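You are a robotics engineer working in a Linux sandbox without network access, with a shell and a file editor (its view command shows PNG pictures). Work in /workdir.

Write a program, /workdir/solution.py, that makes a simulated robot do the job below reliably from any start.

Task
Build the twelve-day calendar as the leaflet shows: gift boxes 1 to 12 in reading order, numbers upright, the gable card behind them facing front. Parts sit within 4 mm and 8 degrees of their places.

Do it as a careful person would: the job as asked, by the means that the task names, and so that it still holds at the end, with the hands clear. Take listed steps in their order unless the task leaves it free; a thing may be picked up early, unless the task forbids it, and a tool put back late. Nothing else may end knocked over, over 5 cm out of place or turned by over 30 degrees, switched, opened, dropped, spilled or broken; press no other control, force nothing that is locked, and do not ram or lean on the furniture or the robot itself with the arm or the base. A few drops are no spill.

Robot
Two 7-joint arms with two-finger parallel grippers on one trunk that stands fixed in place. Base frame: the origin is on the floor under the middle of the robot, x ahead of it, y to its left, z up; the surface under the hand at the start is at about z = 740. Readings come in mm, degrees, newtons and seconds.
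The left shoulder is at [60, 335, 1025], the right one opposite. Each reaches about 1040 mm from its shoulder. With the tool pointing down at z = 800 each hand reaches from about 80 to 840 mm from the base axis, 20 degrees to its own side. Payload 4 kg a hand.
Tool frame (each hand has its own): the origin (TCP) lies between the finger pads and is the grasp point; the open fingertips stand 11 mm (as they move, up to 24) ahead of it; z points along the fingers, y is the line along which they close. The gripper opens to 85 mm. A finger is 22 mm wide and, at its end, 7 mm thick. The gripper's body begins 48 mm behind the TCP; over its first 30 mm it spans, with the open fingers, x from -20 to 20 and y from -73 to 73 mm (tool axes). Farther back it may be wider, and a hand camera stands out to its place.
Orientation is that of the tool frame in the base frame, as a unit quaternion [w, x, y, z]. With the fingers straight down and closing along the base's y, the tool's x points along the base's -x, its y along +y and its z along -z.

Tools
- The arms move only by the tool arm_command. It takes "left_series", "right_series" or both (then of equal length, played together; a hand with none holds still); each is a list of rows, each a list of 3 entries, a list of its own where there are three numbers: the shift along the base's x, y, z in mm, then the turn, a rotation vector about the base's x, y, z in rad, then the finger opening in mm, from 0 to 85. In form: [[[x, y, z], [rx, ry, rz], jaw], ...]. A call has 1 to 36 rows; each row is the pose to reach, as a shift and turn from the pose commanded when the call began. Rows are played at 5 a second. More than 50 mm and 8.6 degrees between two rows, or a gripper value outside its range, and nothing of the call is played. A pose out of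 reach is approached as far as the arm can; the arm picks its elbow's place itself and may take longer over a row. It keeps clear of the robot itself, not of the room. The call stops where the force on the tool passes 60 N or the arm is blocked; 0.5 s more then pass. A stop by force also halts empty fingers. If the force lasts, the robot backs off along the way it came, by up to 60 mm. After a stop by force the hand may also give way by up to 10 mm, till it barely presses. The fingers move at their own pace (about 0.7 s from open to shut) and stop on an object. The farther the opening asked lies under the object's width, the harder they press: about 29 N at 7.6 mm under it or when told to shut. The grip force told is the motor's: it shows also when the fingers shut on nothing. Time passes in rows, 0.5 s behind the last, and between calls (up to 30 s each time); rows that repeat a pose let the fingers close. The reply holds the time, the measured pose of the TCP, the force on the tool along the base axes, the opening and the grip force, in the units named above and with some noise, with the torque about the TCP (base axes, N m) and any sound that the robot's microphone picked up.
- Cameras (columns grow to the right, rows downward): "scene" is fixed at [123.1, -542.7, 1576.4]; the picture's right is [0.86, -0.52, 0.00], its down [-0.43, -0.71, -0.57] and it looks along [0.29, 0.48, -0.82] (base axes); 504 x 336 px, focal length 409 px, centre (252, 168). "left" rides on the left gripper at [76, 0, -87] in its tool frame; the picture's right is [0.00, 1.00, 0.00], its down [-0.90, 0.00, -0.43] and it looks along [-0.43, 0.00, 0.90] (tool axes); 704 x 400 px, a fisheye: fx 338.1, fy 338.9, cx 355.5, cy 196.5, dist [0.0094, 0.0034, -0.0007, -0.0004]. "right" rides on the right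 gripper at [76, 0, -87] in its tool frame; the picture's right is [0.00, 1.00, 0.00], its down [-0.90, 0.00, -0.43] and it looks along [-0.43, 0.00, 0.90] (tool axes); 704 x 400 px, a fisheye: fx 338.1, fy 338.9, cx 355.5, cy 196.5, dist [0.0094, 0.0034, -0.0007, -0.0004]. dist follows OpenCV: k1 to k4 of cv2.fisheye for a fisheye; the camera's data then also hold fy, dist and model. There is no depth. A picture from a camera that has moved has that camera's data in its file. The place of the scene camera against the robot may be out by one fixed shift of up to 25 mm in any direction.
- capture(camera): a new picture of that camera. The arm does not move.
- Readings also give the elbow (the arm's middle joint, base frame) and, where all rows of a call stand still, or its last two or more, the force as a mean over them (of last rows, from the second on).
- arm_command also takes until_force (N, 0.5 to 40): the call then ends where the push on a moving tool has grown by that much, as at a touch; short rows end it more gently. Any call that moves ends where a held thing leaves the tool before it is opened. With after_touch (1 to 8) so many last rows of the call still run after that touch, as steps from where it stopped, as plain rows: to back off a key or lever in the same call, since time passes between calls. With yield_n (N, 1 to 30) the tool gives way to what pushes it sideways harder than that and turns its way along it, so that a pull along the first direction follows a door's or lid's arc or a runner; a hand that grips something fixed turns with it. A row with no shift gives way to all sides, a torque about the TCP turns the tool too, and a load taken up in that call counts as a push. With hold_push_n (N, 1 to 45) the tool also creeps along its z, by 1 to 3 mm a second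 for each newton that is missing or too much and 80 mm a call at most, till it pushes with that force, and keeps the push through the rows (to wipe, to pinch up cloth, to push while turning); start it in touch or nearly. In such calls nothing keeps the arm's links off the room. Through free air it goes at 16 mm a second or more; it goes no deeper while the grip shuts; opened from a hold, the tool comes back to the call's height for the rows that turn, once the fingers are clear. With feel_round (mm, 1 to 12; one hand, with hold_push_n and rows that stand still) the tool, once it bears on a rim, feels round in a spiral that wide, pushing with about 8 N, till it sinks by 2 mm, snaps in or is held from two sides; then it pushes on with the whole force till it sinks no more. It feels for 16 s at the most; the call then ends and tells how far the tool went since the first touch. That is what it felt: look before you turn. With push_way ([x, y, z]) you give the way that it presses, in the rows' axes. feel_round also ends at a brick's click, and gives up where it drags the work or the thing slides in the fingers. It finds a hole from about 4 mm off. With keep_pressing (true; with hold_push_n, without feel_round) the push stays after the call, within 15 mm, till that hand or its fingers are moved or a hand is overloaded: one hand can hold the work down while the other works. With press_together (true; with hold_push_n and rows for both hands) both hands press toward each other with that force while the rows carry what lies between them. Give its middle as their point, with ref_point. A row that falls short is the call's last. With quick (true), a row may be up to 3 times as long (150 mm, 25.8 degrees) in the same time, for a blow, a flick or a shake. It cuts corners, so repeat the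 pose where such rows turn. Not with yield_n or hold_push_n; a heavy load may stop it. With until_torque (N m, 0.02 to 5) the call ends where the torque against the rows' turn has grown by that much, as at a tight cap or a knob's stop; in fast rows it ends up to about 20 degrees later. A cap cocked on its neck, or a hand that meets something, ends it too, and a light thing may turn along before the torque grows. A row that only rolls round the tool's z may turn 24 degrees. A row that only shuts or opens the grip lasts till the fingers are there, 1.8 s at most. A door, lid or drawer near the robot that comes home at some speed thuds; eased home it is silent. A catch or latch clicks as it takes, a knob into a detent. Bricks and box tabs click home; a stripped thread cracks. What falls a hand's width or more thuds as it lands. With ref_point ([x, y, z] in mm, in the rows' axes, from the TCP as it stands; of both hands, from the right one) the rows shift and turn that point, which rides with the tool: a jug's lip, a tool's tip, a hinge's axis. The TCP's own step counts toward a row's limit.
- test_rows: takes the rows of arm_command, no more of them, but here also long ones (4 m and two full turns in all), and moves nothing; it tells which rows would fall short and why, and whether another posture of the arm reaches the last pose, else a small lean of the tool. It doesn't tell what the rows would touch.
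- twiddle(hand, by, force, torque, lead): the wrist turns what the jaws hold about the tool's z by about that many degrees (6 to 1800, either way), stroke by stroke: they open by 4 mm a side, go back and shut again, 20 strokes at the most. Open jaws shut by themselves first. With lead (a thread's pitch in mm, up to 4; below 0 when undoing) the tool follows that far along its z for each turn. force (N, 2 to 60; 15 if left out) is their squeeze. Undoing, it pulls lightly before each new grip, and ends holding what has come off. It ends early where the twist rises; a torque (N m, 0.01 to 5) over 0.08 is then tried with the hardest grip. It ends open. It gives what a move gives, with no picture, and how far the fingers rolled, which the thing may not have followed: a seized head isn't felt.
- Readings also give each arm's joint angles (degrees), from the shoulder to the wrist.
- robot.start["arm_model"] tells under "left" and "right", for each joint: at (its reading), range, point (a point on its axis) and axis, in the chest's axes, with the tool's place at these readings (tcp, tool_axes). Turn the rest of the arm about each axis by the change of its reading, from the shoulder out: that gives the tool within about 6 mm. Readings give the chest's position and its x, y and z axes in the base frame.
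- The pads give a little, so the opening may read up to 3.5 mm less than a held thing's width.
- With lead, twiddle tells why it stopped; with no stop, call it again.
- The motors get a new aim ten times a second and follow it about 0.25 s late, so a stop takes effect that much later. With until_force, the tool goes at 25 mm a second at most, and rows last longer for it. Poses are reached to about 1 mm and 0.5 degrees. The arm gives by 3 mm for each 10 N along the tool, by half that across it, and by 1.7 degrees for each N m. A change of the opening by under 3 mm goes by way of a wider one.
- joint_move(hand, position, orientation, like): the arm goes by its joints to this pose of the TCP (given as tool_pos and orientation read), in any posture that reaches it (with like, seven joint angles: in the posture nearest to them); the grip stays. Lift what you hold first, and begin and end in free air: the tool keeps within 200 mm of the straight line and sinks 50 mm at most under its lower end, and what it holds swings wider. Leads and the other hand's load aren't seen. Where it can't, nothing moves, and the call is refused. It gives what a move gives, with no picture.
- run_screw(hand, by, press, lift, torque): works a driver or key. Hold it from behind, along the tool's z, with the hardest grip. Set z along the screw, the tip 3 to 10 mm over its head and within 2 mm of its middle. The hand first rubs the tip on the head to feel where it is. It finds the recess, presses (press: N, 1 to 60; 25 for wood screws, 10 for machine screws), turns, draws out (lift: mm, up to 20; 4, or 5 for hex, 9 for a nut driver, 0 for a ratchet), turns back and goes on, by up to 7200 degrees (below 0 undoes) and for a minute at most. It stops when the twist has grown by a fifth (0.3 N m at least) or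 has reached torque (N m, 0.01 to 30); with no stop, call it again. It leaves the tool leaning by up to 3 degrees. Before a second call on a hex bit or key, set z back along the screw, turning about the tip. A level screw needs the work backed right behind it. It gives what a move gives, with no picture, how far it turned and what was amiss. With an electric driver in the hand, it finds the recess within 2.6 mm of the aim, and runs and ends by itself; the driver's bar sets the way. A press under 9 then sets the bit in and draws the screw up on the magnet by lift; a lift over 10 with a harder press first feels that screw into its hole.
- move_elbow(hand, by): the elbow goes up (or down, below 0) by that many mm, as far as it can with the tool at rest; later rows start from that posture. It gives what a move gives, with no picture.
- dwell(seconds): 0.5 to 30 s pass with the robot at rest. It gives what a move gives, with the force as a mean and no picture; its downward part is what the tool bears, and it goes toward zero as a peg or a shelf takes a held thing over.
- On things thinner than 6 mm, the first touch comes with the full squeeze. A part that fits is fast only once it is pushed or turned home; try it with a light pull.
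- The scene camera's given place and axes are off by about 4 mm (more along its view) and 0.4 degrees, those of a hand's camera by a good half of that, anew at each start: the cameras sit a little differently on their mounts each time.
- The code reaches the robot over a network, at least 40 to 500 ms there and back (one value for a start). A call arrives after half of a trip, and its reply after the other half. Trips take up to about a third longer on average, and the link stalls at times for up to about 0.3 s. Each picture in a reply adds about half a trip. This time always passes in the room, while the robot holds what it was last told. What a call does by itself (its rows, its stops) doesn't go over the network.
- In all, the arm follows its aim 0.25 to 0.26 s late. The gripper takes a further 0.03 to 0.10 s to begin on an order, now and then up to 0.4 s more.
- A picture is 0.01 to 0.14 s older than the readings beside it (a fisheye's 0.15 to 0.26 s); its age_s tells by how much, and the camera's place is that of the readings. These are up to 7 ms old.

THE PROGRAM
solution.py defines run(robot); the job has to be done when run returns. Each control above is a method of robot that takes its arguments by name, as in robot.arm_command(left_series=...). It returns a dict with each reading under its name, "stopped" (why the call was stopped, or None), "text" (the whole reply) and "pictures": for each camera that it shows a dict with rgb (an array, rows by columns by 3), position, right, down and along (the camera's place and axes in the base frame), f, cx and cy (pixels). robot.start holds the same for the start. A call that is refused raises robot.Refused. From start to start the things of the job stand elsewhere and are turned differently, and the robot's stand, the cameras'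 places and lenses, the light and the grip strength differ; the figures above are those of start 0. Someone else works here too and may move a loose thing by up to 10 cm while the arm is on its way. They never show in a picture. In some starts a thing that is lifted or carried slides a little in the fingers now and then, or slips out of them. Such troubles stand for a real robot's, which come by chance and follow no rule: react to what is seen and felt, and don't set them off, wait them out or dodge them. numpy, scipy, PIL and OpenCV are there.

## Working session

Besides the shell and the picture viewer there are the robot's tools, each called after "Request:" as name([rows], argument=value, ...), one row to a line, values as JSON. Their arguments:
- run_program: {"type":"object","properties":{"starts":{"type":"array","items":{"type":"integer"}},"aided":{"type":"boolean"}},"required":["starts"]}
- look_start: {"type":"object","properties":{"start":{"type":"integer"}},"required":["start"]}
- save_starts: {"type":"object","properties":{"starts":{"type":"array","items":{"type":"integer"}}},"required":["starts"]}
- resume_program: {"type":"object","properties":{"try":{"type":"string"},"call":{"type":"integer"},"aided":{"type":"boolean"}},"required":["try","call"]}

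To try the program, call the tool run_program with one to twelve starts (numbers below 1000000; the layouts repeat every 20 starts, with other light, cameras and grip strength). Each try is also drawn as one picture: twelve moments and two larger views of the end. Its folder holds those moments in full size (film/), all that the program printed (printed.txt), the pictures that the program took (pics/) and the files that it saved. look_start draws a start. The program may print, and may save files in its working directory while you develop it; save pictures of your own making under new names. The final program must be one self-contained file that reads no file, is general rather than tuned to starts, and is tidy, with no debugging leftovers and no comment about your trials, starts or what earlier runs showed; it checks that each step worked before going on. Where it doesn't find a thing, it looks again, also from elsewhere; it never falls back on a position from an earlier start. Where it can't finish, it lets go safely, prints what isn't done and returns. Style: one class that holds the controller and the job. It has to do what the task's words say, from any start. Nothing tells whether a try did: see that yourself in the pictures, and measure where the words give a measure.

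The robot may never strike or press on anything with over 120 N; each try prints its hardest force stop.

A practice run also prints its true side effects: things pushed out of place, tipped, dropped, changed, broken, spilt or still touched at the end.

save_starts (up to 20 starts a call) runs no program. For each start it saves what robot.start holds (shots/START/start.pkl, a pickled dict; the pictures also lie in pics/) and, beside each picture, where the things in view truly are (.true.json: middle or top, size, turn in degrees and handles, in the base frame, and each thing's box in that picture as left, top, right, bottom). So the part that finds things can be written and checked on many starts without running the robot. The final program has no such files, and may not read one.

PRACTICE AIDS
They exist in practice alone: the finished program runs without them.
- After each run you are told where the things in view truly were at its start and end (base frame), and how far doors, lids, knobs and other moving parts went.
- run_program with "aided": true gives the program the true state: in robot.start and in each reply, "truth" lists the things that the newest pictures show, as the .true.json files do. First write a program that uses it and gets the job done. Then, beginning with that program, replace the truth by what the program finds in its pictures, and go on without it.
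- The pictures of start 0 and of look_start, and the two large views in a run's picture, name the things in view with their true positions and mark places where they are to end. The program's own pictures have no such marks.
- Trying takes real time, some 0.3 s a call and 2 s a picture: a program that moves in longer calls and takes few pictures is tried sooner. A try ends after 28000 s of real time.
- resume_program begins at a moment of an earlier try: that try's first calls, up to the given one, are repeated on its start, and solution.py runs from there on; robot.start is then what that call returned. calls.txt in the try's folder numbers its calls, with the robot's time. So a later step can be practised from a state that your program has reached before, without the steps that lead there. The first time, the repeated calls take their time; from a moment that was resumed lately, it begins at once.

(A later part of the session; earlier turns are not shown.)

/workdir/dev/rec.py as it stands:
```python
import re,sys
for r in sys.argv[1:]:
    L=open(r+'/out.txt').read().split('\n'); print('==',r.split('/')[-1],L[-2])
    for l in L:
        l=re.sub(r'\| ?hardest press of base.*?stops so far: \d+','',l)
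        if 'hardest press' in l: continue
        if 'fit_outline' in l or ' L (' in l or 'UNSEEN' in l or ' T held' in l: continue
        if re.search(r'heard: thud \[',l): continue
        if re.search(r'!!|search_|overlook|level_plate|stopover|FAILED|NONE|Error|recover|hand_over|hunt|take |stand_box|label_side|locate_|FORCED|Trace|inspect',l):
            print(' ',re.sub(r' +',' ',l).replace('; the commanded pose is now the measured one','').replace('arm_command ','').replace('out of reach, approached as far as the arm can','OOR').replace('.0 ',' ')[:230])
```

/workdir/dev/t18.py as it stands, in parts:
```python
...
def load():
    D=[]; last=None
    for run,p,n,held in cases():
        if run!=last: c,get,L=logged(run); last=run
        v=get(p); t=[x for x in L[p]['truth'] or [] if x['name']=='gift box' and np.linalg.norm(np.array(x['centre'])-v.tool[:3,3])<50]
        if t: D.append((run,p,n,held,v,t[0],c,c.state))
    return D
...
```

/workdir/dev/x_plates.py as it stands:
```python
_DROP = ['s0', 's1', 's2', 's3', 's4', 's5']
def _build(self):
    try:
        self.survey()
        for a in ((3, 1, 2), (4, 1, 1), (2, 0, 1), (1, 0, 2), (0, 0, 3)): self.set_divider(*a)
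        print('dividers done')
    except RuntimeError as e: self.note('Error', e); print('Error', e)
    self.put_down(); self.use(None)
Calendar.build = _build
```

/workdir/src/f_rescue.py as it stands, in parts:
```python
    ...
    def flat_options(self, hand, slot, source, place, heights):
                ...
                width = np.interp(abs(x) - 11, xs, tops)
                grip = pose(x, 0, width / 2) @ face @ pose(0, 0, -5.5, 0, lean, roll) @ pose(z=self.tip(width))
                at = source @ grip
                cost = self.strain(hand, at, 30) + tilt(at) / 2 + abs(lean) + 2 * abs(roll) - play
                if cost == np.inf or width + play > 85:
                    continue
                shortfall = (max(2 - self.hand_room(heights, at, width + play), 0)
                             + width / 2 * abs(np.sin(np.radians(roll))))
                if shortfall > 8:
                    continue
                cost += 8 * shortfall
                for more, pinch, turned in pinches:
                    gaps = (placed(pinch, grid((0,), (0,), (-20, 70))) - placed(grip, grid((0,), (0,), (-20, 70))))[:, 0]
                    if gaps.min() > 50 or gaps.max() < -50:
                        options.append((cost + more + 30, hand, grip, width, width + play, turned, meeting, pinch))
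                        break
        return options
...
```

```bash
cd /workdir && sed -i 's/if shortfall > 8:/if shortfall > 9:/' src/f_rescue.py && cat dev/pcases.py | head -40; cat > dev/t25.py <<'E'
from pcases import *
L=pickle.load(open('/workdir/runs/020_start21/log.pkl','rb'))
E
cat src/*.py > solution.py; cd dev && (timeout 560 python3 t24.py 2>&1 | cut -c1-190)
```

```text
from off import *
import re,os
IDX={3:0,4:1,0:2,1:3,2:4,5:5}
def plate_cases(pat='016_*'):
    out=[]
    for r in sorted(glob.glob('/workdir/runs/'+pat)):
        for l in open(r+'/out.txt'):
            m=re.search(r'PLATECASE (\d+) \((.*?)\)',l)
            if m: out.append((os.path.basename(r),int(m[1]),['p%03d'%int(x) for x in m[2].split()]))
    return out
def load_pcase(run,slot,ps):
    c,get,L=logged(run); views=[get(p) for p in ps]; e=L[ps[0]]
    for k in ('frame','rack','boxes','walls','seated','racked','work_area'): setattr(c,k,copy.deepcopy(e[k]))
    T=[t for t in L[ps[2]]['truth'] if 'divider' in t['name'] or 'card' in t['name']]
    return c,views,T,T[IDX[slot]],L
def crop(c, v, im, p, r=80, rx=None):
    rx=rx or r
    u = c.project(v, np.array(p)).astype(int).clip(0, [703, 399]); im = cv2.copyMakeBorder(im, r, r, rx, rx, 0)
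    return im[u[1]:u[1] + 2 * r, u[0]:u[0] + 2 * rx]
if __name__=='__main__':
    ims=[]
    cs=plate_cases(); print(len(cs))
    for run,slot,ps in cs[::5][:8]:
        c,views,T,t,L=load_pcase(run,slot,ps); print(run,slot,t)
        for v in views[:1]+views[3:6]: ims.append(crop(c,v,img(v,False),t['centre'],95,150))
    mont(ims,'/workdir/view/m.png',4,1,1)
start21 2 0 tilt 0 0 wide 0.67 fit [ 0. -1.  1.] 0.67 false 0.32 dyaw -1 4s 0s left [  0.   0.  39. 180.   0.   0.] 3 20 [-160.    0.   -0.]   
start20 3 0 tilt 9 9 wide 0.57 fit [-1.  1.  1.] 0.58 false 0.45 dyaw 0 5s 0s left [-25.   0.  39.   0.   0.   0.] 3 20 [91.  9.  0.]   
start21 1 1 tilt 114 116 wide 0.88 fit [ 0. -0.  1.] 0.89  dyaw -0 4s 0s left [-67. -17.  15.   0.   0.  90.] 30 44 [ 32.  16. -27.]   
start20 4 1 tilt 16 16 wide 0.57 fit [-0.  1.  1.] 0.57  dyaw -0 4s 0s right [-25.   0.  39.   0.   0.   0.] 3 20 [-88.  16.   0.]   
start21 0 2 tilt 103 104 wide 0.82 fit [-0. -2.  2.] 0.83  dyaw -0 4s 0s left [ 54.  17.  15. 180.   0.  90.] 30 44 [-109.    8.  -14.]   
start20 2 2 tilt 100 101 wide 0.79 fit [-0.  1.  1.] 0.79  dyaw -1 5s 1s left [-54. -17.  15.   0.   0.  90.] 30 44 [ 32. -17. -12.]   
start20 1 3 tilt 12 90 wide 0.74 fit [-17.  53.  -7.] 0.74  dyaw 176 4s 1s right [-54.  17.  15.   0.   0. -90.] 30 44 [ 92. -15.   0.] BAD BADF TILT
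start21 5 3 tilt 91 92 wide 0.72 fit [-0. -2.  1.] 0.68  dyaw 1 10s 0s left [-70.   9.  37. 180.   0.  90.] 74 83 [102.   3.  -2.]   
start20 0 4 tilt 11 11 wide 0.78 fit [-0.  0.  1.] 0.58  dyaw 1 4s 0s left [ 0.  0. 39.  0.  0.  0.] 3 20 [115.   9.  -6.] BAD  
start22 3 0 tilt 12 12 wide 0.61 fit [-1. -0.  1.] 0.64 false 0.33 dyaw 0 5s 0s left [ 25.  -0.  39. 180.   0.   0.] 3 20 [ 90. -12.   0.]   
start20 5 5 tilt 106 107 wide 0.92 fit [-1.  1.  1.] 0.92  dyaw 1 12s 0s left [-70.  -9.  37.   0.   0.  90.] 74 83 [-88.   0. -17.]   
start22 4 1 tilt 16 16 wide 0.60 fit [-0. -1.  1.] 0.63  dyaw -1 5s 0s right [-25.   0.  39.   0.   0.   0.] 3 20 [-90.  16.   0.]   
start22 2 2 tilt 85 84 wide 0.81 fit [-1. -0.  2.] 0.81  dyaw 0 5s 1s left [ 13. -17.  15.   0.   0.  90.] 30 44 [-104.   10.    7.]   
start23 3 0 tilt 13 13 wide 0.62 fit [-0.  1.  1.] 0.68 false 0.33 dyaw -1 6s 0s right [-25.   0.  39.   0.   0.   0.] 3 20 [-82.  13.  -1.]   
start22 1 3 tilt 85 83 wide 0.81 fit [-1. -1.  2.] 0.81  dyaw -1 5s 1s left [-54.  17.  15. 180.   0.  90.] 30 44 [59. -8.  7.]   
start23 4 1 tilt 90 88 wide 0.89 fit [0. 1. 1.] 0.89  dyaw -1 5s 1s left [-74.  17.  15. 180.   0.  90.] 30 44 [102.  -9.   2.]   
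start22 0 4 tilt 0 0 wide 0.60 fit [-1.  0.  1.] 0.61  dyaw -1 4s 0s left [ 0.  0. 39.  0.  0.  0.] 3 20 [-99.  -0.   0.]   
start23 2 2 tilt 73 72 wide 0.79 fit [ 19.  33. -14.] 0.79  dyaw -1 4s 0s left [-67.  17.  15. 180.   0.  90.] 30 44 [-121.  -22.   19.] BAD BADF 
start23 1 3 tilt 72 72 wide 0.72 fit [0. 0. 1.] 0.72  dyaw 0 4s 0s left [-67.  17.  15. 180.   0.  90.] 30 44 [-149.  -10.   18.]   
start22 5 5 tilt 113 112 wide 0.82 fit [-1. -0.  1.] 0.91  dyaw -0 10s 0s NO GRIP   
start23 0 4 tilt 74 71 wide 0.78 fit [-1.  1.  1.] 0.78  dyaw -0 4s 1s left [ 67.  17.  15. 180.   0.  90.] 30 44 [-93.  11.  19.]   
start32 3 0 tilt 9 9 wide 0.60 fit [-0.  0.  0.] 0.59 false 0.36 dyaw -2 6s 0s left [-25.   0.  39.   0.   0.   0.] 3 20 [88.  9.  0.]   
start23 5 5 tilt 90 92 wide 0.56 fit [ 1.  0. -3.] 0.63  dyaw -1 9s 0s right [ 70.   9.  37.   0.   0. -90.] 74 83 [-165.   -1.    2.]   
start32 4 1 tilt 11 19 wide 0.48 fit [-7. -0. -7.] 0.53  dyaw 2 5s 0s left [ 25.  -0.  39. 180.   0.   0.] 3 20 [ 89.  12. -14.]  BADF TILT
start32 2 2 tilt 86 87 wide 0.80 fit [-2. -1.  1.] 0.79  dyaw -1 4s 1s left [ 54.  17.  15. 180.   0.  90.] 30 44 [ 67. -11.   3.]   
start33 3 0 tilt 10 11 wide 0.62 fit [-0. -0.  1.] 0.62 false 0.41 dyaw -1 5s 0s left [-25.   0.  39.   0.   0.   0.] 3 20 [89. 11. -0.]   
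start32 1 3 tilt 99 101 wide 0.70 fit [-1. -1.  1.] 0.70  dyaw -1 4s 0s left [ 67.  17.  15. 180.   0.  90.] 30 44 [-120.    8.  -11.]   
start33 4 1 tilt 90 87 wide 0.75 fit [-1.  1.  1.] 0.74  dyaw -1 5s 1s left [-55.  17.  15. 180.   0.  90.] 30 44 [-93. -11.   3.]   
start32 0 4 tilt 90 89 wide 0.77 fit [-0. -1.  2.] 0.77  dyaw -2 4s 0s left [-67. -17.  15.   0.   0.  90.] 30 44 [-116.   10.    1.]   
start33 2 2 tilt 101 101 wide 0.78 fit [0. 1. 1.] 0.78  dyaw -0 4s 1s right [ 54. -17.  15. 180.   0. -90.] 30 44 [-171.    1.   11.]   
start33 1 3 tilt 87 86 wide 0.88 fit [0. 1. 2.] 0.88  dyaw -1 4s 1s right [ 54. -17.  15. 180.   0. -90.] 30 44 [-129.    4.   -4.]   
start32 5 5 tilt 117 116 wide 0.91 fit [-0. -1.  1.] 0.89  dyaw -1 10s 0s NO GRIP   
start33 0 4 tilt 87 82 wide 0.74 fit [-0.  1.  3.] 0.66  dyaw -1 5s 0s left [-40.  17.  15. 180.   0.  90.] 30 44 [-119.    4.    8.] BAD  
start34 3 0 tilt 90 88 wide 0.90 fit [0. 1. 2.] 0.90 false 0.50 dyaw -1 6s 1s left [ 92.  17.  15. 180.   0.  90.] 30 44 [-98.  12.   3.]   
start33 5 5 tilt 117 116 wide 0.91 fit [-0.  1.  2.] 0.91  dyaw 0 11s 0s left [-70.  -9.  34.   0.   0. 102.] 74 83 [-93.   0. -14.]   
start34 4 1 tilt 90 91 wide 0.76 fit [0. 1. 1.] 0.76  dyaw 0 6s 1s left [-55.  17.  15. 180.   0.  90.] 30 44 [84.  5. -1.]   
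start35 2 0 tilt 28 28 wide 0.68 fit [-1.  0.  0.] 0.69 false 0.39 dyaw -0 4s 0s left [  0.   0.  39. 180.   0.   0.] 3 20 [90. 28.  1.]   
start34 2 2 tilt 0 1 wide 0.46 fit [1. 1. 0.] 0.46  dyaw 0 4s 0s left [ 0.  0. 39.  0.  0.  0.] 3 20 [-111.    1.    0.]   
start35 1 1 tilt 0 0 wide 0.62 fit [-0.  1.  1.] 0.61  dyaw 0 4s 0s left [  0.   0.  39. 180.   0.   0.] 3 20 [90.  0. -0.]   
start34 1 3 tilt 85 83 wide 0.71 fit [0. 0. 2.] 0.71  dyaw -1 4s 0s left [  0.  17.  15. 180.   0.  90.] 30 44 [-120.   10.    7.]   
start35 0 2 tilt 90 90 wide 0.87 fit [-1.  1.  2.] 0.87  dyaw 1 5s 1s left [ 67.  17.  15. 180.   0.  90.] 30 44 [-93.  -0.  -0.]   
start34 0 4 tilt 0 0 wide 0.59 fit [ 1.  1. -0.] 0.59  dyaw -1 4s 0s right [  0.   0.  39. 180.   0.   0.] 3 20 [-101.   -0.    0.]   
start34 5 5 tilt 118 117 wide 0.80 fit [  2.  -3. -11.] 0.61  dyaw 3 10s 0s left [ 70.  -9.  34.   0.   0. 102.] 74 83 [-110.   -4.  -15.]  BADF 
start35 5 3 tilt 90 85 wide 0.71 fit [-1.  1.  2.] 0.69  dyaw -1 11s 0s left [ 70.   9.  37. 180.   0.  90.] 74 83 [163.   1.   5.]   
start36 3 0 tilt 9 9 wide 0.62 fit [-0. -1. -1.] 0.63 false 0.49 dyaw 0 5s 0s left [ 25.  -0.  39. 180.   0.   0.] 3 20 [-101.   -9.    0.]   
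start37 3 0 tilt 88 86 wide 0.84 fit [0. 0. 1.] 0.84 false 0.35 dyaw 0 5s 0s left [ 18. -17.  15.   0.   0.  90.] 30 44 [-131.    2.    4.]   
start36 4 1 tilt 4 4 wide 0.62 fit [ 0. -0. -1.] 0.62  dyaw -1 5s 0s left [ 25.  -0.  39. 180.   0.   0.] 3 20 [87.  4. -0.]   
start37 4 1 tilt 6 6 wide 0.65 fit [1. 1. 1.] 0.60  dyaw -1 5s 0s left [ 25.  -0.  39. 180.   0.   0.] 3 20 [167.   6.   0.] BAD  
start36 2 2 tilt 8 8 wide 0.60 fit [ 0. -1. -0.] 0.61  dyaw 0 4s 0s right [ 0.  0. 39.  0.  0.  0.] 3 20 [-108.    8.   -2.]   
start37 2 2 tilt 21 92 wide 0.65 fit [-27.  26.  19.] 0.69  dyaw -3 4s 1s right [ 54. -17.  15. 180.   0. -90.] 30 44 [-99.  22.   2.] BAD BADF TILT
start36 1 3 tilt 90 89 wide 0.73 fit [ 0. -2.  1.] 0.73  dyaw -1 4s 0s left [ 54. -17.  15.   0.   0.  90.] 30 39 [-118.   10.    1.]   
start37 1 3 tilt 117 117 wide 0.74 fit [0. 1. 1.] 0.74  dyaw 1 4s 1s NO GRIP   
start36 0 4 tilt 0 0 wide 0.66 fit [ 0. -0. -0.] 0.65  dyaw -1 4s 0s left [  0.   0.  39. 180.   0.   0.] 3 20 [-93.   0.  -0.]   
start37 0 4 tilt 73 74 wide 0.67 fit [ 1. -0.  0.] 0.63  dyaw -1 4s 1s left [ 54. -17.  15.   0.   0.  90.] 30 44 [-96.   2.  16.] BAD  
start36 5 5 tilt 89 92 wide 0.92 fit [-1. -0. -0.] 0.88  dyaw -0 10s 0s right [ 70.  -9.  37. 180.   0. -90.] 74 83 [-17.   9.   2.]   
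start37 5 5 tilt 58 58 wide 0.90 fit [0. 0. 1.] 0.90  dyaw 0 11s 0s left [70. -9. 37.  0.  0. 90.] 74 83 [165.  -0.  32.]   
```

```bash
cd /workdir && sed -i 's/if shortfall > 9:/if shortfall > 13:/' src/f_rescue.py && sed -i 's/except RuntimeError as e/except (RuntimeError, self.robot.Refused) as e/' dev/x_plates.py && cat src/*.py dev/harness.py dev/drop.py dev/x_plates.py > solution.py && python3 -m py_compile solution.py
```

```text
(no output)
```

Request:
run_program(starts=[23,25,26,28,29,30], aided=true)

```text
start 23: the program ran to its end; ended at 527 s after 216 calls; force stops 0; side effects: none; picture: runs/021_start23/film.png
truly, at the start (base frame, mm): calendar frame middle [561.0, -53.0, 764.0], turned 103.0 degrees; long divider middle [569.0, 189.0, 773.0], turned -93.0 degrees; long divider middle [619.0, 187.0, 773.0], turned -93.0 degrees; short divider middle [420.0, 196.0, 773.0], turned -93.0 degrees; short divider middle [470.0, 194.0, 773.0], turned -93.0 degrees; short divider middle [520.0, 191.0, 773.0], turned -93.0 degrees; gable card middle [669.0, 184.0, 812.0], turned -93.0 degrees; gift box middle [636.0, -325.0, 769.0], turned -98.0 degrees; gift box middle [472.0, -397.0, 769.0], turned -93.0 degrees; gift box middle [400.0, -119.0, 769.0], turned 2.0 degrees; gift box middle [571.0, -313.0, 769.0], turned 1.0 degrees; gift box middle [394.0, -258.0, 769.0], turned -89.0 degrees; gift box middle [480.0, -237.0, 769.0], turned -95.0 degrees; gift box middle [632.0, -405.0, 769.0], turned -180.0 degrees; gift box middle [557.0, -382.0, 769.0], turned 132.0 degrees; gift box middle [479.0, -298.0, 769.0], turned 70.0 degrees
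truly, at the end (base frame, mm): calendar frame middle [562.0, -54.0, 764.0], turned 102.0 degrees; long divider middle [544.0, -58.0, 767.0], turned -78.0 degrees; long divider middle [592.0, -47.0, 767.0], turned -78.0 degrees; short divider middle [420.0, 195.0, 773.0], turned -93.0 degrees; short divider middle [451.0, 191.0, 767.0], turned -93.0 degrees; short divider middle [578.0, -100.0, 767.0], turned -168.0 degrees; gable card middle [667.0, 183.0, 812.0], turned -93.0 degrees; gift box middle [636.0, -325.0, 769.0], turned -98.0 degrees; gift box middle [472.0, -397.0, 769.0], turned -93.0 degrees; gift box middle [400.0, -119.0, 769.0], turned 2.0 degrees; gift box middle [571.0, -313.0, 769.0], turned 1.0 degrees; gift box middle [394.0, -258.0, 769.0], turned -89.0 degrees; gift box middle [480.0, -237.0, 769.0], turned -95.0 degrees; gift box middle [632.0, -405.0, 769.0], turned -180.0 degrees; gift box middle [557.0, -382.0, 769.0], turned 132.0 degrees; gift box middle [479.0, -298.0, 769.0], turned 70.0 degrees
Error the short divider lies where the fingers cannot grip it

start 25: the program ran to its end; ended at 720 s after 324 calls; force stops 0; side effects: none; picture: runs/021_start25/film.png
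truly, at the start (base frame, mm): calendar frame middle [583.0, -14.0, 764.0], turned -89.0 degrees; long divider middle [561.0, 241.0, 773.0], turned -89.0 degrees; long divider middle [611.0, 242.0, 773.0], turned -89.0 degrees; short divider middle [411.0, 237.0, 773.0], turned -89.0 degrees; short divider middle [461.0, 238.0, 773.0], turned -89.0 degrees; short divider middle [511.0, 240.0, 773.0], turned -89.0 degrees; gable card middle [661.0, 243.0, 812.0], turned -89.0 degrees; gift box middle [663.0, -267.0, 769.0], turned -94.0 degrees; gift box middle [505.0, -351.0, 769.0], turned -89.0 degrees; gift box middle [413.0, -78.0, 769.0], turned 6.0 degrees; gift box middle [567.0, -259.0, 769.0], turned -124.0 degrees; gift box middle [417.0, -218.0, 769.0], turned -85.0 degrees; gift box middle [501.0, -191.0, 769.0], turned -91.0 degrees; gift box middle [665.0, -347.0, 769.0], turned -176.0 degrees; gift box middle [585.0, -349.0, 769.0], turned -92.0 degrees; gift box middle [503.0, -271.0, 769.0], turned -87.0 degrees
truly, at the end (base frame, mm): calendar frame middle [583.0, -12.0, 764.0], turned -89.0 degrees; long divider middle [601.0, -11.0, 767.0], turned -89.0 degrees; long divider middle [552.0, -13.0, 767.0], turned -89.0 degrees; short divider middle [578.0, -61.0, 767.0], turned -179.0 degrees; short divider middle [576.0, -12.0, 767.0], turned -178.0 degrees; short divider middle [576.0, 37.0, 767.0], turned -179.0 degrees; gable card middle [665.0, 243.0, 812.0], turned -89.0 degrees; gift box middle [663.0, -267.0, 769.0], turned -94.0 degrees; gift box middle [505.0, -351.0, 769.0], turned -89.0 degrees; gift box middle [413.0, -78.0, 769.0], turned 6.0 degrees; gift box middle [568.0, -259.0, 769.0], turned -124.0 degrees; gift box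 middle [417.0, -218.0, 769.0], turned -85.0 degrees; gift box middle [501.0, -191.0, 769.0], turned -91.0 degrees; gift box middle [665.0, -347.0, 769.0], turned -176.0 degrees; gift box middle [585.0, -349.0, 769.0], turned -92.0 degrees; gift box middle [503.0, -271.0, 769.0], turned -87.0 degrees
dividers done

start 26: the program ran to its end; ended at 428 s after 185 calls; force stops 0; side effects: none; picture: runs/021_start26/film.png
truly, at the start (base frame, mm): calendar frame middle [577.0, 68.0, 764.0], turned -91.0 degrees; long divider middle [567.0, 324.0, 773.0], turned -91.0 degrees; long divider middle [617.0, 322.0, 773.0], turned -91.0 degrees; short divider middle [417.0, 328.0, 773.0], turned -91.0 degrees; short divider middle [467.0, 326.0, 773.0], turned -91.0 degrees; short divider middle [517.0, 325.0, 773.0], turned -91.0 degrees; gable card middle [667.0, 321.0, 812.0], turned -91.0 degrees; gift box middle [644.0, -188.0, 769.0], turned -96.0 degrees; gift box middle [482.0, -264.0, 769.0], turned -91.0 degrees; gift box middle [402.0, -20.0, 769.0], turned 76.0 degrees; gift box middle [564.0, -186.0, 769.0], turned -92.0 degrees; gift box middle [401.0, -127.0, 769.0], turned -87.0 degrees; gift box middle [486.0, -104.0, 769.0], turned -93.0 degrees; gift box middle [642.0, -268.0, 769.0], turned -178.0 degrees; gift box middle [547.0, -253.0, 769.0], turned -54.0 degrees; gift box middle [484.0, -184.0, 769.0], turned -89.0 degrees
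truly, at the end (base frame, mm): calendar frame middle [577.0, 68.0, 764.0], turned -91.0 degrees; long divider middle [610.0, 82.0, 770.0], turned -92.0 degrees; long divider middle [617.0, 323.0, 773.0], turned -91.0 degrees; short divider middle [417.0, 328.0, 773.0], turned -91.0 degrees; short divider middle [467.0, 326.0, 773.0], turned -91.0 degrees; short divider middle [517.0, 325.0, 773.0], turned -91.0 degrees; gable card middle [667.0, 321.0, 812.0], turned -91.0 degrees; gift box middle [644.0, -188.0, 769.0], turned -96.0 degrees; gift box middle [482.0, -264.0, 769.0], turned -91.0 degrees; gift box middle [402.0, -20.0, 769.0], turned 76.0 degrees; gift box middle [564.0, -186.0, 769.0], turned -92.0 degrees; gift box middle [401.0, -127.0, 769.0], turned -87.0 degrees; gift box middle [486.0, -104.0, 769.0], turned -93.0 degrees; gift box middle [642.0, -268.0, 769.0], turned -178.0 degrees; gift box middle [547.0, -253.0, 769.0], turned -54.0 degrees; gift box middle [484.0, -184.0, 769.0], turned -89.0 degrees
Error the long divider could not be set in

start 28: the program ran to its end; ended at 952 s after 405 calls; force stops 0; side effects: none; picture: runs/021_start28/film.png
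truly, at the start (base frame, mm): calendar frame middle [622.0, 21.0, 764.0], turned -89.0 degrees; long divider middle [601.0, 276.0, 773.0], turned -89.0 degrees; long divider middle [651.0, 277.0, 773.0], turned -89.0 degrees; short divider middle [451.0, 273.0, 773.0], turned -89.0 degrees; short divider middle [501.0, 274.0, 773.0], turned -89.0 degrees; short divider middle [551.0, 275.0, 773.0], turned -89.0 degrees; gable card middle [701.0, 278.0, 812.0], turned -89.0 degrees; gift box middle [693.0, -237.0, 769.0], turned 154.0 degrees; gift box middle [543.0, -315.0, 769.0], turned -89.0 degrees; gift box middle [445.0, -107.0, 769.0], turned -170.0 degrees; gift box middle [621.0, -234.0, 769.0], turned -90.0 degrees; gift box middle [455.0, -182.0, 769.0], turned -85.0 degrees; gift box middle [540.0, -155.0, 769.0], turned -91.0 degrees; gift box middle [703.0, -312.0, 769.0], turned -176.0 degrees; gift box middle [608.0, -330.0, 769.0], turned -137.0 degrees; gift box middle [541.0, -235.0, 769.0], turned -87.0 degrees
truly, at the end (base frame, mm): calendar frame middle [623.0, 21.0, 764.0], turned -89.0 degrees; long divider middle [642.0, 22.0, 767.0], turned -89.0 degrees; long divider middle [593.0, 21.0, 767.0], turned 91.0 degrees; short divider middle [619.0, -27.0, 767.0], turned -179.0 degrees; short divider middle [618.0, 22.0, 767.0], turned -179.0 degrees; short divider middle [617.0, 70.0, 767.0], turned -179.0 degrees; gable card middle [700.0, 278.0, 812.0], turned -89.0 degrees; gift box middle [693.0, -237.0, 769.0], turned 154.0 degrees; gift box middle [543.0, -315.0, 769.0], turned -89.0 degrees; gift box middle [445.0, -107.0, 769.0], turned -170.0 degrees; gift box middle [621.0, -234.0, 769.0], turned -90.0 degrees; gift box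 middle [455.0, -182.0, 769.0], turned -85.0 degrees; gift box middle [540.0, -155.0, 769.0], turned -91.0 degrees; gift box middle [703.0, -312.0, 769.0], turned -176.0 degrees; gift box middle [608.0, -330.0, 769.0], turned -137.0 degrees; gift box middle [541.0, -235.0, 769.0], turned -87.0 degrees
dividers done

start 29: the program ran to its end; ended at 696 s after 306 calls; force stops 0; side effects: none; picture: runs/021_start29/film.png
truly, at the start (base frame, mm): calendar frame middle [564.0, 58.0, 764.0], turned 2.0 degrees; long divider middle [546.0, 261.0, 773.0], turned -88.0 degrees; long divider middle [596.0, 262.0, 773.0], turned -88.0 degrees; short divider middle [396.0, 255.0, 773.0], turned -88.0 degrees; short divider middle [446.0, 257.0, 773.0], turned -88.0 degrees; short divider middle [496.0, 259.0, 773.0], turned -88.0 degrees; gable card middle [646.0, 264.0, 812.0], turned -88.0 degrees; gift box middle [654.0, -246.0, 769.0], turned -93.0 degrees; gift box middle [497.0, -332.0, 769.0], turned -88.0 degrees; gift box middle [391.0, -87.0, 769.0], turned -42.0 degrees; gift box middle [574.0, -249.0, 769.0], turned -89.0 degrees; gift box middle [407.0, -200.0, 769.0], turned -84.0 degrees; gift box middle [491.0, -172.0, 769.0], turned -90.0 degrees; gift box middle [657.0, -326.0, 769.0], turned -175.0 degrees; gift box middle [577.0, -329.0, 769.0], turned -91.0 degrees; gift box middle [494.0, -252.0, 769.0], turned -86.0 degrees
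truly, at the end (base frame, mm): calendar frame middle [566.0, 57.0, 764.0], turned 2.0 degrees; long divider middle [566.0, 75.0, 767.0], turned -178.0 degrees; long divider middle [567.0, 26.0, 767.0], turned 2.0 degrees; short divider middle [616.0, 53.0, 767.0], turned -88.0 degrees; short divider middle [567.0, 51.0, 767.0], turned -88.0 degrees; short divider middle [518.0, 49.0, 767.0], turned -88.0 degrees; gable card middle [643.0, 264.0, 812.0], turned -88.0 degrees; gift box middle [654.0, -246.0, 769.0], turned -93.0 degrees; gift box middle [497.0, -332.0, 769.0], turned -88.0 degrees; gift box middle [391.0, -87.0, 769.0], turned -42.0 degrees; gift box middle [574.0, -249.0, 769.0], turned -89.0 degrees; gift box middle [407.0, -200.0, 769.0], turned -84.0 degrees; gift box middle [491.0, -172.0, 769.0], turned -90.0 degrees; gift box middle [657.0, -326.0, 769.0], turned -175.0 degrees; gift box middle [577.0, -329.0, 769.0], turned -91.0 degrees; gift box middle [494.0, -252.0, 769.0], turned -86.0 degrees
dividers done

start 30: the program ran to its end; ended at 752 s after 332 calls; force stops 0; side effects: none; picture: runs/021_start30/film.png
truly, at the start (base frame, mm): calendar frame middle [550.0, -69.0, 764.0], turned 0.0 degrees; long divider middle [497.0, 182.0, 773.0], turned -87.0 degrees; long divider middle [547.0, 184.0, 773.0], turned -87.0 degrees; short divider middle [348.0, 176.0, 773.0], turned -87.0 degrees; short divider middle [398.0, 178.0, 773.0], turned -87.0 degrees; short divider middle [448.0, 180.0, 773.0], turned -87.0 degrees; gable card middle [597.0, 187.0, 812.0], turned -87.0 degrees; gift box middle [610.0, -323.0, 769.0], turned -92.0 degrees; gift box middle [453.0, -410.0, 769.0], turned -87.0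 degrees; gift box middle [356.0, -139.0, 769.0], turned 8.0 degrees; gift box middle [544.0, -327.0, 769.0], turned 9.0 degrees; gift box middle [363.0, -279.0, 769.0], turned -83.0 degrees; gift box middle [446.0, -250.0, 769.0], turned -89.0 degrees; gift box middle [613.0, -403.0, 769.0], turned -174.0 degrees; gift box middle [533.0, -407.0, 769.0], turned -90.0 degrees; gift box middle [466.0, -315.0, 769.0], turned 103.0 degrees
truly, at the end (base frame, mm): calendar frame middle [552.0, -68.0, 764.0], turned 1.0 degrees; long divider middle [552.0, -49.0, 767.0], turned -179.0 degrees; long divider middle [552.0, -98.0, 767.0], turned -179.0 degrees; short divider middle [600.0, -73.0, 767.0], turned -89.0 degrees; short divider middle [552.0, -74.0, 767.0], turned -89.0 degrees; short divider middle [503.0, -75.0, 767.0], turned -89.0 degrees; gable card middle [601.0, 187.0, 812.0], turned -88.0 degrees; gift box middle [610.0, -323.0, 769.0], turned -92.0 degrees; gift box middle [453.0, -410.0, 769.0], turned -87.0 degrees; gift box middle [356.0, -139.0, 769.0], turned 8.0 degrees; gift box middle [544.0, -327.0, 769.0], turned 9.0 degrees; gift box middle [363.0, -279.0, 769.0], turned -83.0 degrees; gift box middle [446.0, -250.0, 769.0], turned -89.0 degrees; gift box middle [613.0, -403.0, 769.0], turned -174.0 degrees; gift box middle [533.0, -407.0, 769.0], turned -90.0 degrees; gift box middle [466.0, -315.0, 769.0], turned 103.0 degrees
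dividers done
```

```bash
cd /workdir; python3 dev/rec.py runs/021_start23 runs/021_start26 | grep -v "hunt 4 200" | cut -c1-175; for s in 25 28 29 30; do echo == $s; python3 dev/rec.py runs/021_start$s | grep "!!\|False\|level_plate\|FAILED\|overlook\|search" | cut -c1-175; done
```

```text
== 021_start23 real time 1151 s
  #36 88s FORCED DROP s3 row 2 of 8
  #40 94s recover_plate 3 [0 18.5 6 0 0 0.0]
  #66 158s hunt 4 45 [543.6 114.9 779.1 91.6 4.2 -90.8] 0.79 TRUE long divider err [-0.4 2.9 0.1] tilt 91 yaw -88.00
  #66 158s locate_plate [558.2 113.6 779.8 91.7 4.3 -90.1] tilt 90.08
  #70 172s grasp take left [0.1 -0.3 -0.3 0 -0.1 -0.2] 30.00 29.90 [0.2 -0.5 0.5] True
  #71 173s take recover_plate left [545.8 22.8 804.1 91.7 4.3 -0.1] 30.00 44.00 True 29.90
  #77 188s grasp hand_over right [0.8 1 0.4 -0 0.3 -0.1] 3 2.80 [-0.8 -0.3 -0.4] True
  #81 198s hand_over True right
  #101 250s FORCED DROP s4 row 0 of 7
  #129 313s FORCED DROP s2 row 1 of 11
  #133 319s recover_plate 2 [-49 -6 6 90 0 0.0]
  #154 373s hunt 4 45 [532.5 113.8 760.2 -131.1 8.1 -95.8] 0.83 TRUE short divider err [-0.5 -0.2 0.2] tilt 96 yaw -130.00
  #154 373s locate_plate [521 123.3 763.7 -130.3 8.7 -98.8] tilt 98.65
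  #158 385s grasp take left [1.9 -1.2 -0.3 -0.1 -0.2 0.3] 30.00 29.80 [0.1 0.6 0.9] True
  #159 387s take recover_plate left [567.1 150.7 786.6 -130.3 8.7 -8.8] 30.00 44.00 True 29.80
  #165 401s grasp hand_over right [0.2 0.6 -0.1 -0.1 0.1 0.0] 3 3.40 [0.8 0.5 0.0] True
  #169 411s hand_over True right
  #189 459s FORCED DROP s1 row 0 of 11
  #193 465s recover_plate 1 [0 -6 6 90 0 0.0]
  #214 520s hunt 4 45 [451.4 192.9 765.4 86.4 -0.7 67.5] 0.72 TRUE short divider err [0.4 1.9 -1.6] tilt 119 yaw -93.00
  #214 520s locate_plate [463.5 191.3 774.3 87 -0.1 -119.4] tilt 119.41
  #214 520s Error the short divider lies where the fingers cannot grip it
== 021_start26 real time 947 s
  #36 81s FORCED DROP s3 row 6 of 8
  #40 88s recover_plate 3 [0 18.5 6 0 0 0.0]
  #61 138s hunt 4 45 [609.5 80.1 768.8 -91.9 10.6 -89.2] 0.89 TRUE long divider err [-0.5 -1.9 -1.2] tilt 90 yaw -92.00
  #61 138s locate_plate [594.8 82.2 771.1 -91.9 9.4 -88.6] tilt 88.59
  #66 151s take recover_plate left [608.1 42.5 782.6 -91.9 9.4 1.4] 30.00 44.00 False 44.60
  #69 156s recover_plate 3 [0 18.5 6 0 0 0.0]
  #90 206s hunt 4 45 [609.6 83.6 770.3 -92 8.9 -91.1] 0.89 TRUE long divider err [-0.4 1.6 0.3] tilt 90 yaw -92.00
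  #90 206s locate_plate [594.7 82.1 771.1 -91.9 9.4 -89.1] tilt 89.14
  #95 218s take recover_plate left [608.1 42.5 782.6 -91.9 9.4 0.9] 30.00 44.00 False 44.60
  #98 223s recover_plate 3 [0 18.5 6 0 0 0.0]
  #119 273s hunt 4 45 [609.6 83.5 769.8 88.3 -8.5 90.1] 0.88 TRUE long divider err [-0.4 1.5 -0.2] tilt 90 yaw -92.00
  #119 273s locate_plate [594.8 82.2 771.1 88.1 -9.4 88.5] tilt 88.49
  #124 286s take recover_plate left [608 42.5 782.7 -91.9 9.4 1.5] 30.00 44.00 False 44.70
  #127 291s recover_plate 3 [0 18.5 6 0 0 0.0]
  #148 341s hunt 4 45 [610.3 80.4 769.2 -91.8 9.9 -91.9] 0.90 TRUE long divider err [0.3 -1.6 -0.8] tilt 90 yaw -92.00
  #148 341s locate_plate [595.2 82.2 771.3 -91.8 9.4 -89.0] tilt 88.98
  #153 353s take recover_plate left [608.6 42.6 782.8 -91.8 9.4 1.0] 30.00 44.00 False 44.90
  #156 358s recover_plate 3 [0 18.5 6 0 0 0.0]
  #177 408s hunt 4 45 [609.7 79.8 768.7 88 -9.9 -91.7] 0.90 TRUE long divider err [-0.3 -2.2 -1.3] tilt 90 yaw -92.00
  #177 408s locate_plate [594.9 81.8 771.2 88.1 -9.4 89.0] tilt 89.02
  #182 420s take recover_plate left [608.3 42.2 782.7 -91.9 9.4 1.0] 30.00 44.00 False 44.40
  #182 420s Error the long divider could not be set in
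== 25
== 28
   !! #128 the right upper arm leant on something, up to 48 N | stopped in row 29 (right hand): the arm was blocked (upper arm on something outside) [[544.3, 12.8, 922.8], [43
   !! #131 the right upper arm leant on something, up to 62 N | stopped in row 4 (right hand): the arm was blocked (upper arm on something outside) [[544.3, 13.0, 922.8], [427
  #138 321s hand_over False left
   !! #170 the right upper arm leant on something, up to 43 N | stopped in row 29 (right hand): the arm was blocked (upper arm on something outside) [[525.6, 12.5, 922.4], [43
   !! #173 the right upper arm leant on something, up to 55 N | stopped in row 4 (right hand): the arm was blocked (upper arm on something outside) [[525.6, 12.5, 922.4], [426
  #180 434s hand_over False left
   !! #289 heard: thud [[620.3, 20.0, 914.9], [320.0, -380.1, 1030.1]]
   !! #349 heard: thud [[619.7, -29.0, 915.5], [320.5, -380.0, 1029.8]]
== 29
== 30
```

```bash
cd /workdir && grep -v "fit_outline\| L (\|T held" runs/021_start28/out.txt | awk '/#1(2[0-9]|3[0-9]) /' | cut -c1-420; grep -v "fit_outline\| L (\|T held" runs/021_start26/out.txt | awk '/#6[2-7] /' | cut -c1-300; sed -n 62,68p runs/021_start26/calls.txt; python3 - <<'E'
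import cv2,numpy as np,glob
def last(run,n,k=4):
    fs=[f for f in sorted(glob.glob(f'/workdir/runs/{run}/p[0-9]*.png')) if int(f[-7:-4])<=n][-k:]
    return [cv2.imread(f) for f in fs]
a=last('021_start23',214); b=last('021_start26',61)
cv2.imwrite('/workdir/view/a.png',np.vstack([np.hstack([a[0],a[2]]),np.hstack([b[0],b[2]])]))
E
```

```text
#120 263s   hunt 4 45 [623.4 219.8 776.3 90.6 5.7 -77.8] 0.76 TRUE long divider err [0.4 -2.2 0.3] tilt 72 yaw -90.00
#120 263s   locate_plate [637.9 221.6 772.4 90.2 7.0 -71.9] tilt 72.06
#124 276s   grasp take left [-0.2 0.0 0.0 -0.4 -0.1 -0.2] 30.00 29.90 [0.4 0.4 1.6] True
#125 277s   take recover_plate left [629.3 151.1 802.4 90.2 7.0 18.1] 30.00 44.00 True 29.90
   !! #128 arm_command the right upper arm leant on something, up to 48 N | hardest press of base, trunk or arm so far: 47 N | stops so far: 1 | stopped in row 29 (right hand): the arm was blocked (upper arm on something outside); the commanded pose is now the measured one [[544.3, 12.8, 922.8], [437.5, -75.7, 1003.0]]
   !! #129 arm_command hardest press of base, trunk or arm so far: 47 N | stops so far: 1 [[544.3, 12.7, 922.8], [437.7, -75.9, 1017.9]]
   !! #130 arm_command hardest press of base, trunk or arm so far: 47 N | stops so far: 1 [[544.3, 12.7, 922.9], [437.7, -75.9, 1017.8]]
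   !! #131 arm_command the right upper arm leant on something, up to 62 N | hardest press of base, trunk or arm so far: 58 N | stops so far: 2 | stopped in row 4 (right hand): the arm was blocked (upper arm on something outside); the commanded pose is now the measured one [[544.3, 13.0, 922.8], [427.3, -82.6, 1038.0]]
   !! #132 arm_command hardest press of base, trunk or arm so far: 58 N | stops so far: 2 [[544.3, 12.7, 922.9], [430.7, -335.1, 1028.9]]
   !! #133 joint_move hardest press of base, trunk or arm so far: 58 N | stops so far: 2 [[544.3, 12.7, 922.8], [319.9, -380.0, 1030.4]]
#133 308s put_down
   !! #134 arm_command hardest press of base, trunk or arm so far: 58 N | stops so far: 2 [[544.3, 12.6, 963.1], [320.1, -380.0, 1030.3]]
   !! #135 arm_command hardest press of base, trunk or arm so far: 58 N | stops so far: 2 [[628.7, 150.9, 831.8], [320.0, -380.0, 1030.3]]
   !! #136 arm_command hardest press of base, trunk or arm so far: 58 N | stops so far: 2 [[629.8, 150.9, 802.7], [320.1, -380.0, 1030.3]]
   !! #137 arm_command hardest press of base, trunk or arm so far: 58 N | stops so far: 2 [[629.8, 150.8, 802.7], [320.1, -380.0, 1030.3]]
   !! #138 arm_command hardest press of base, trunk or arm so far: 58 N | stops so far: 2 [[629.8, 151.3, 842.2], [320.1, -380.0, 1030.3]]
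#138 321s   hand_over False left
   !! #139 arm_command hardest press of base, trunk or arm so far: 58 N | stops so far: 2 [[629.2, 151.9, 899.9], [320.1, -380.0, 1030.3]]
#66 151s   take recover_plate left [608.1 42.5 782.6 -91.9 9.4 1.4] 30.00 44.00 False 44.60
62 146.0 s arm_command
63 147.1 s arm_command
64 148.8 s arm_command
65 150.2 s arm_command
66 151.4 s arm_command
67 152.8 s arm_command
68 156.1 s arm_command
```

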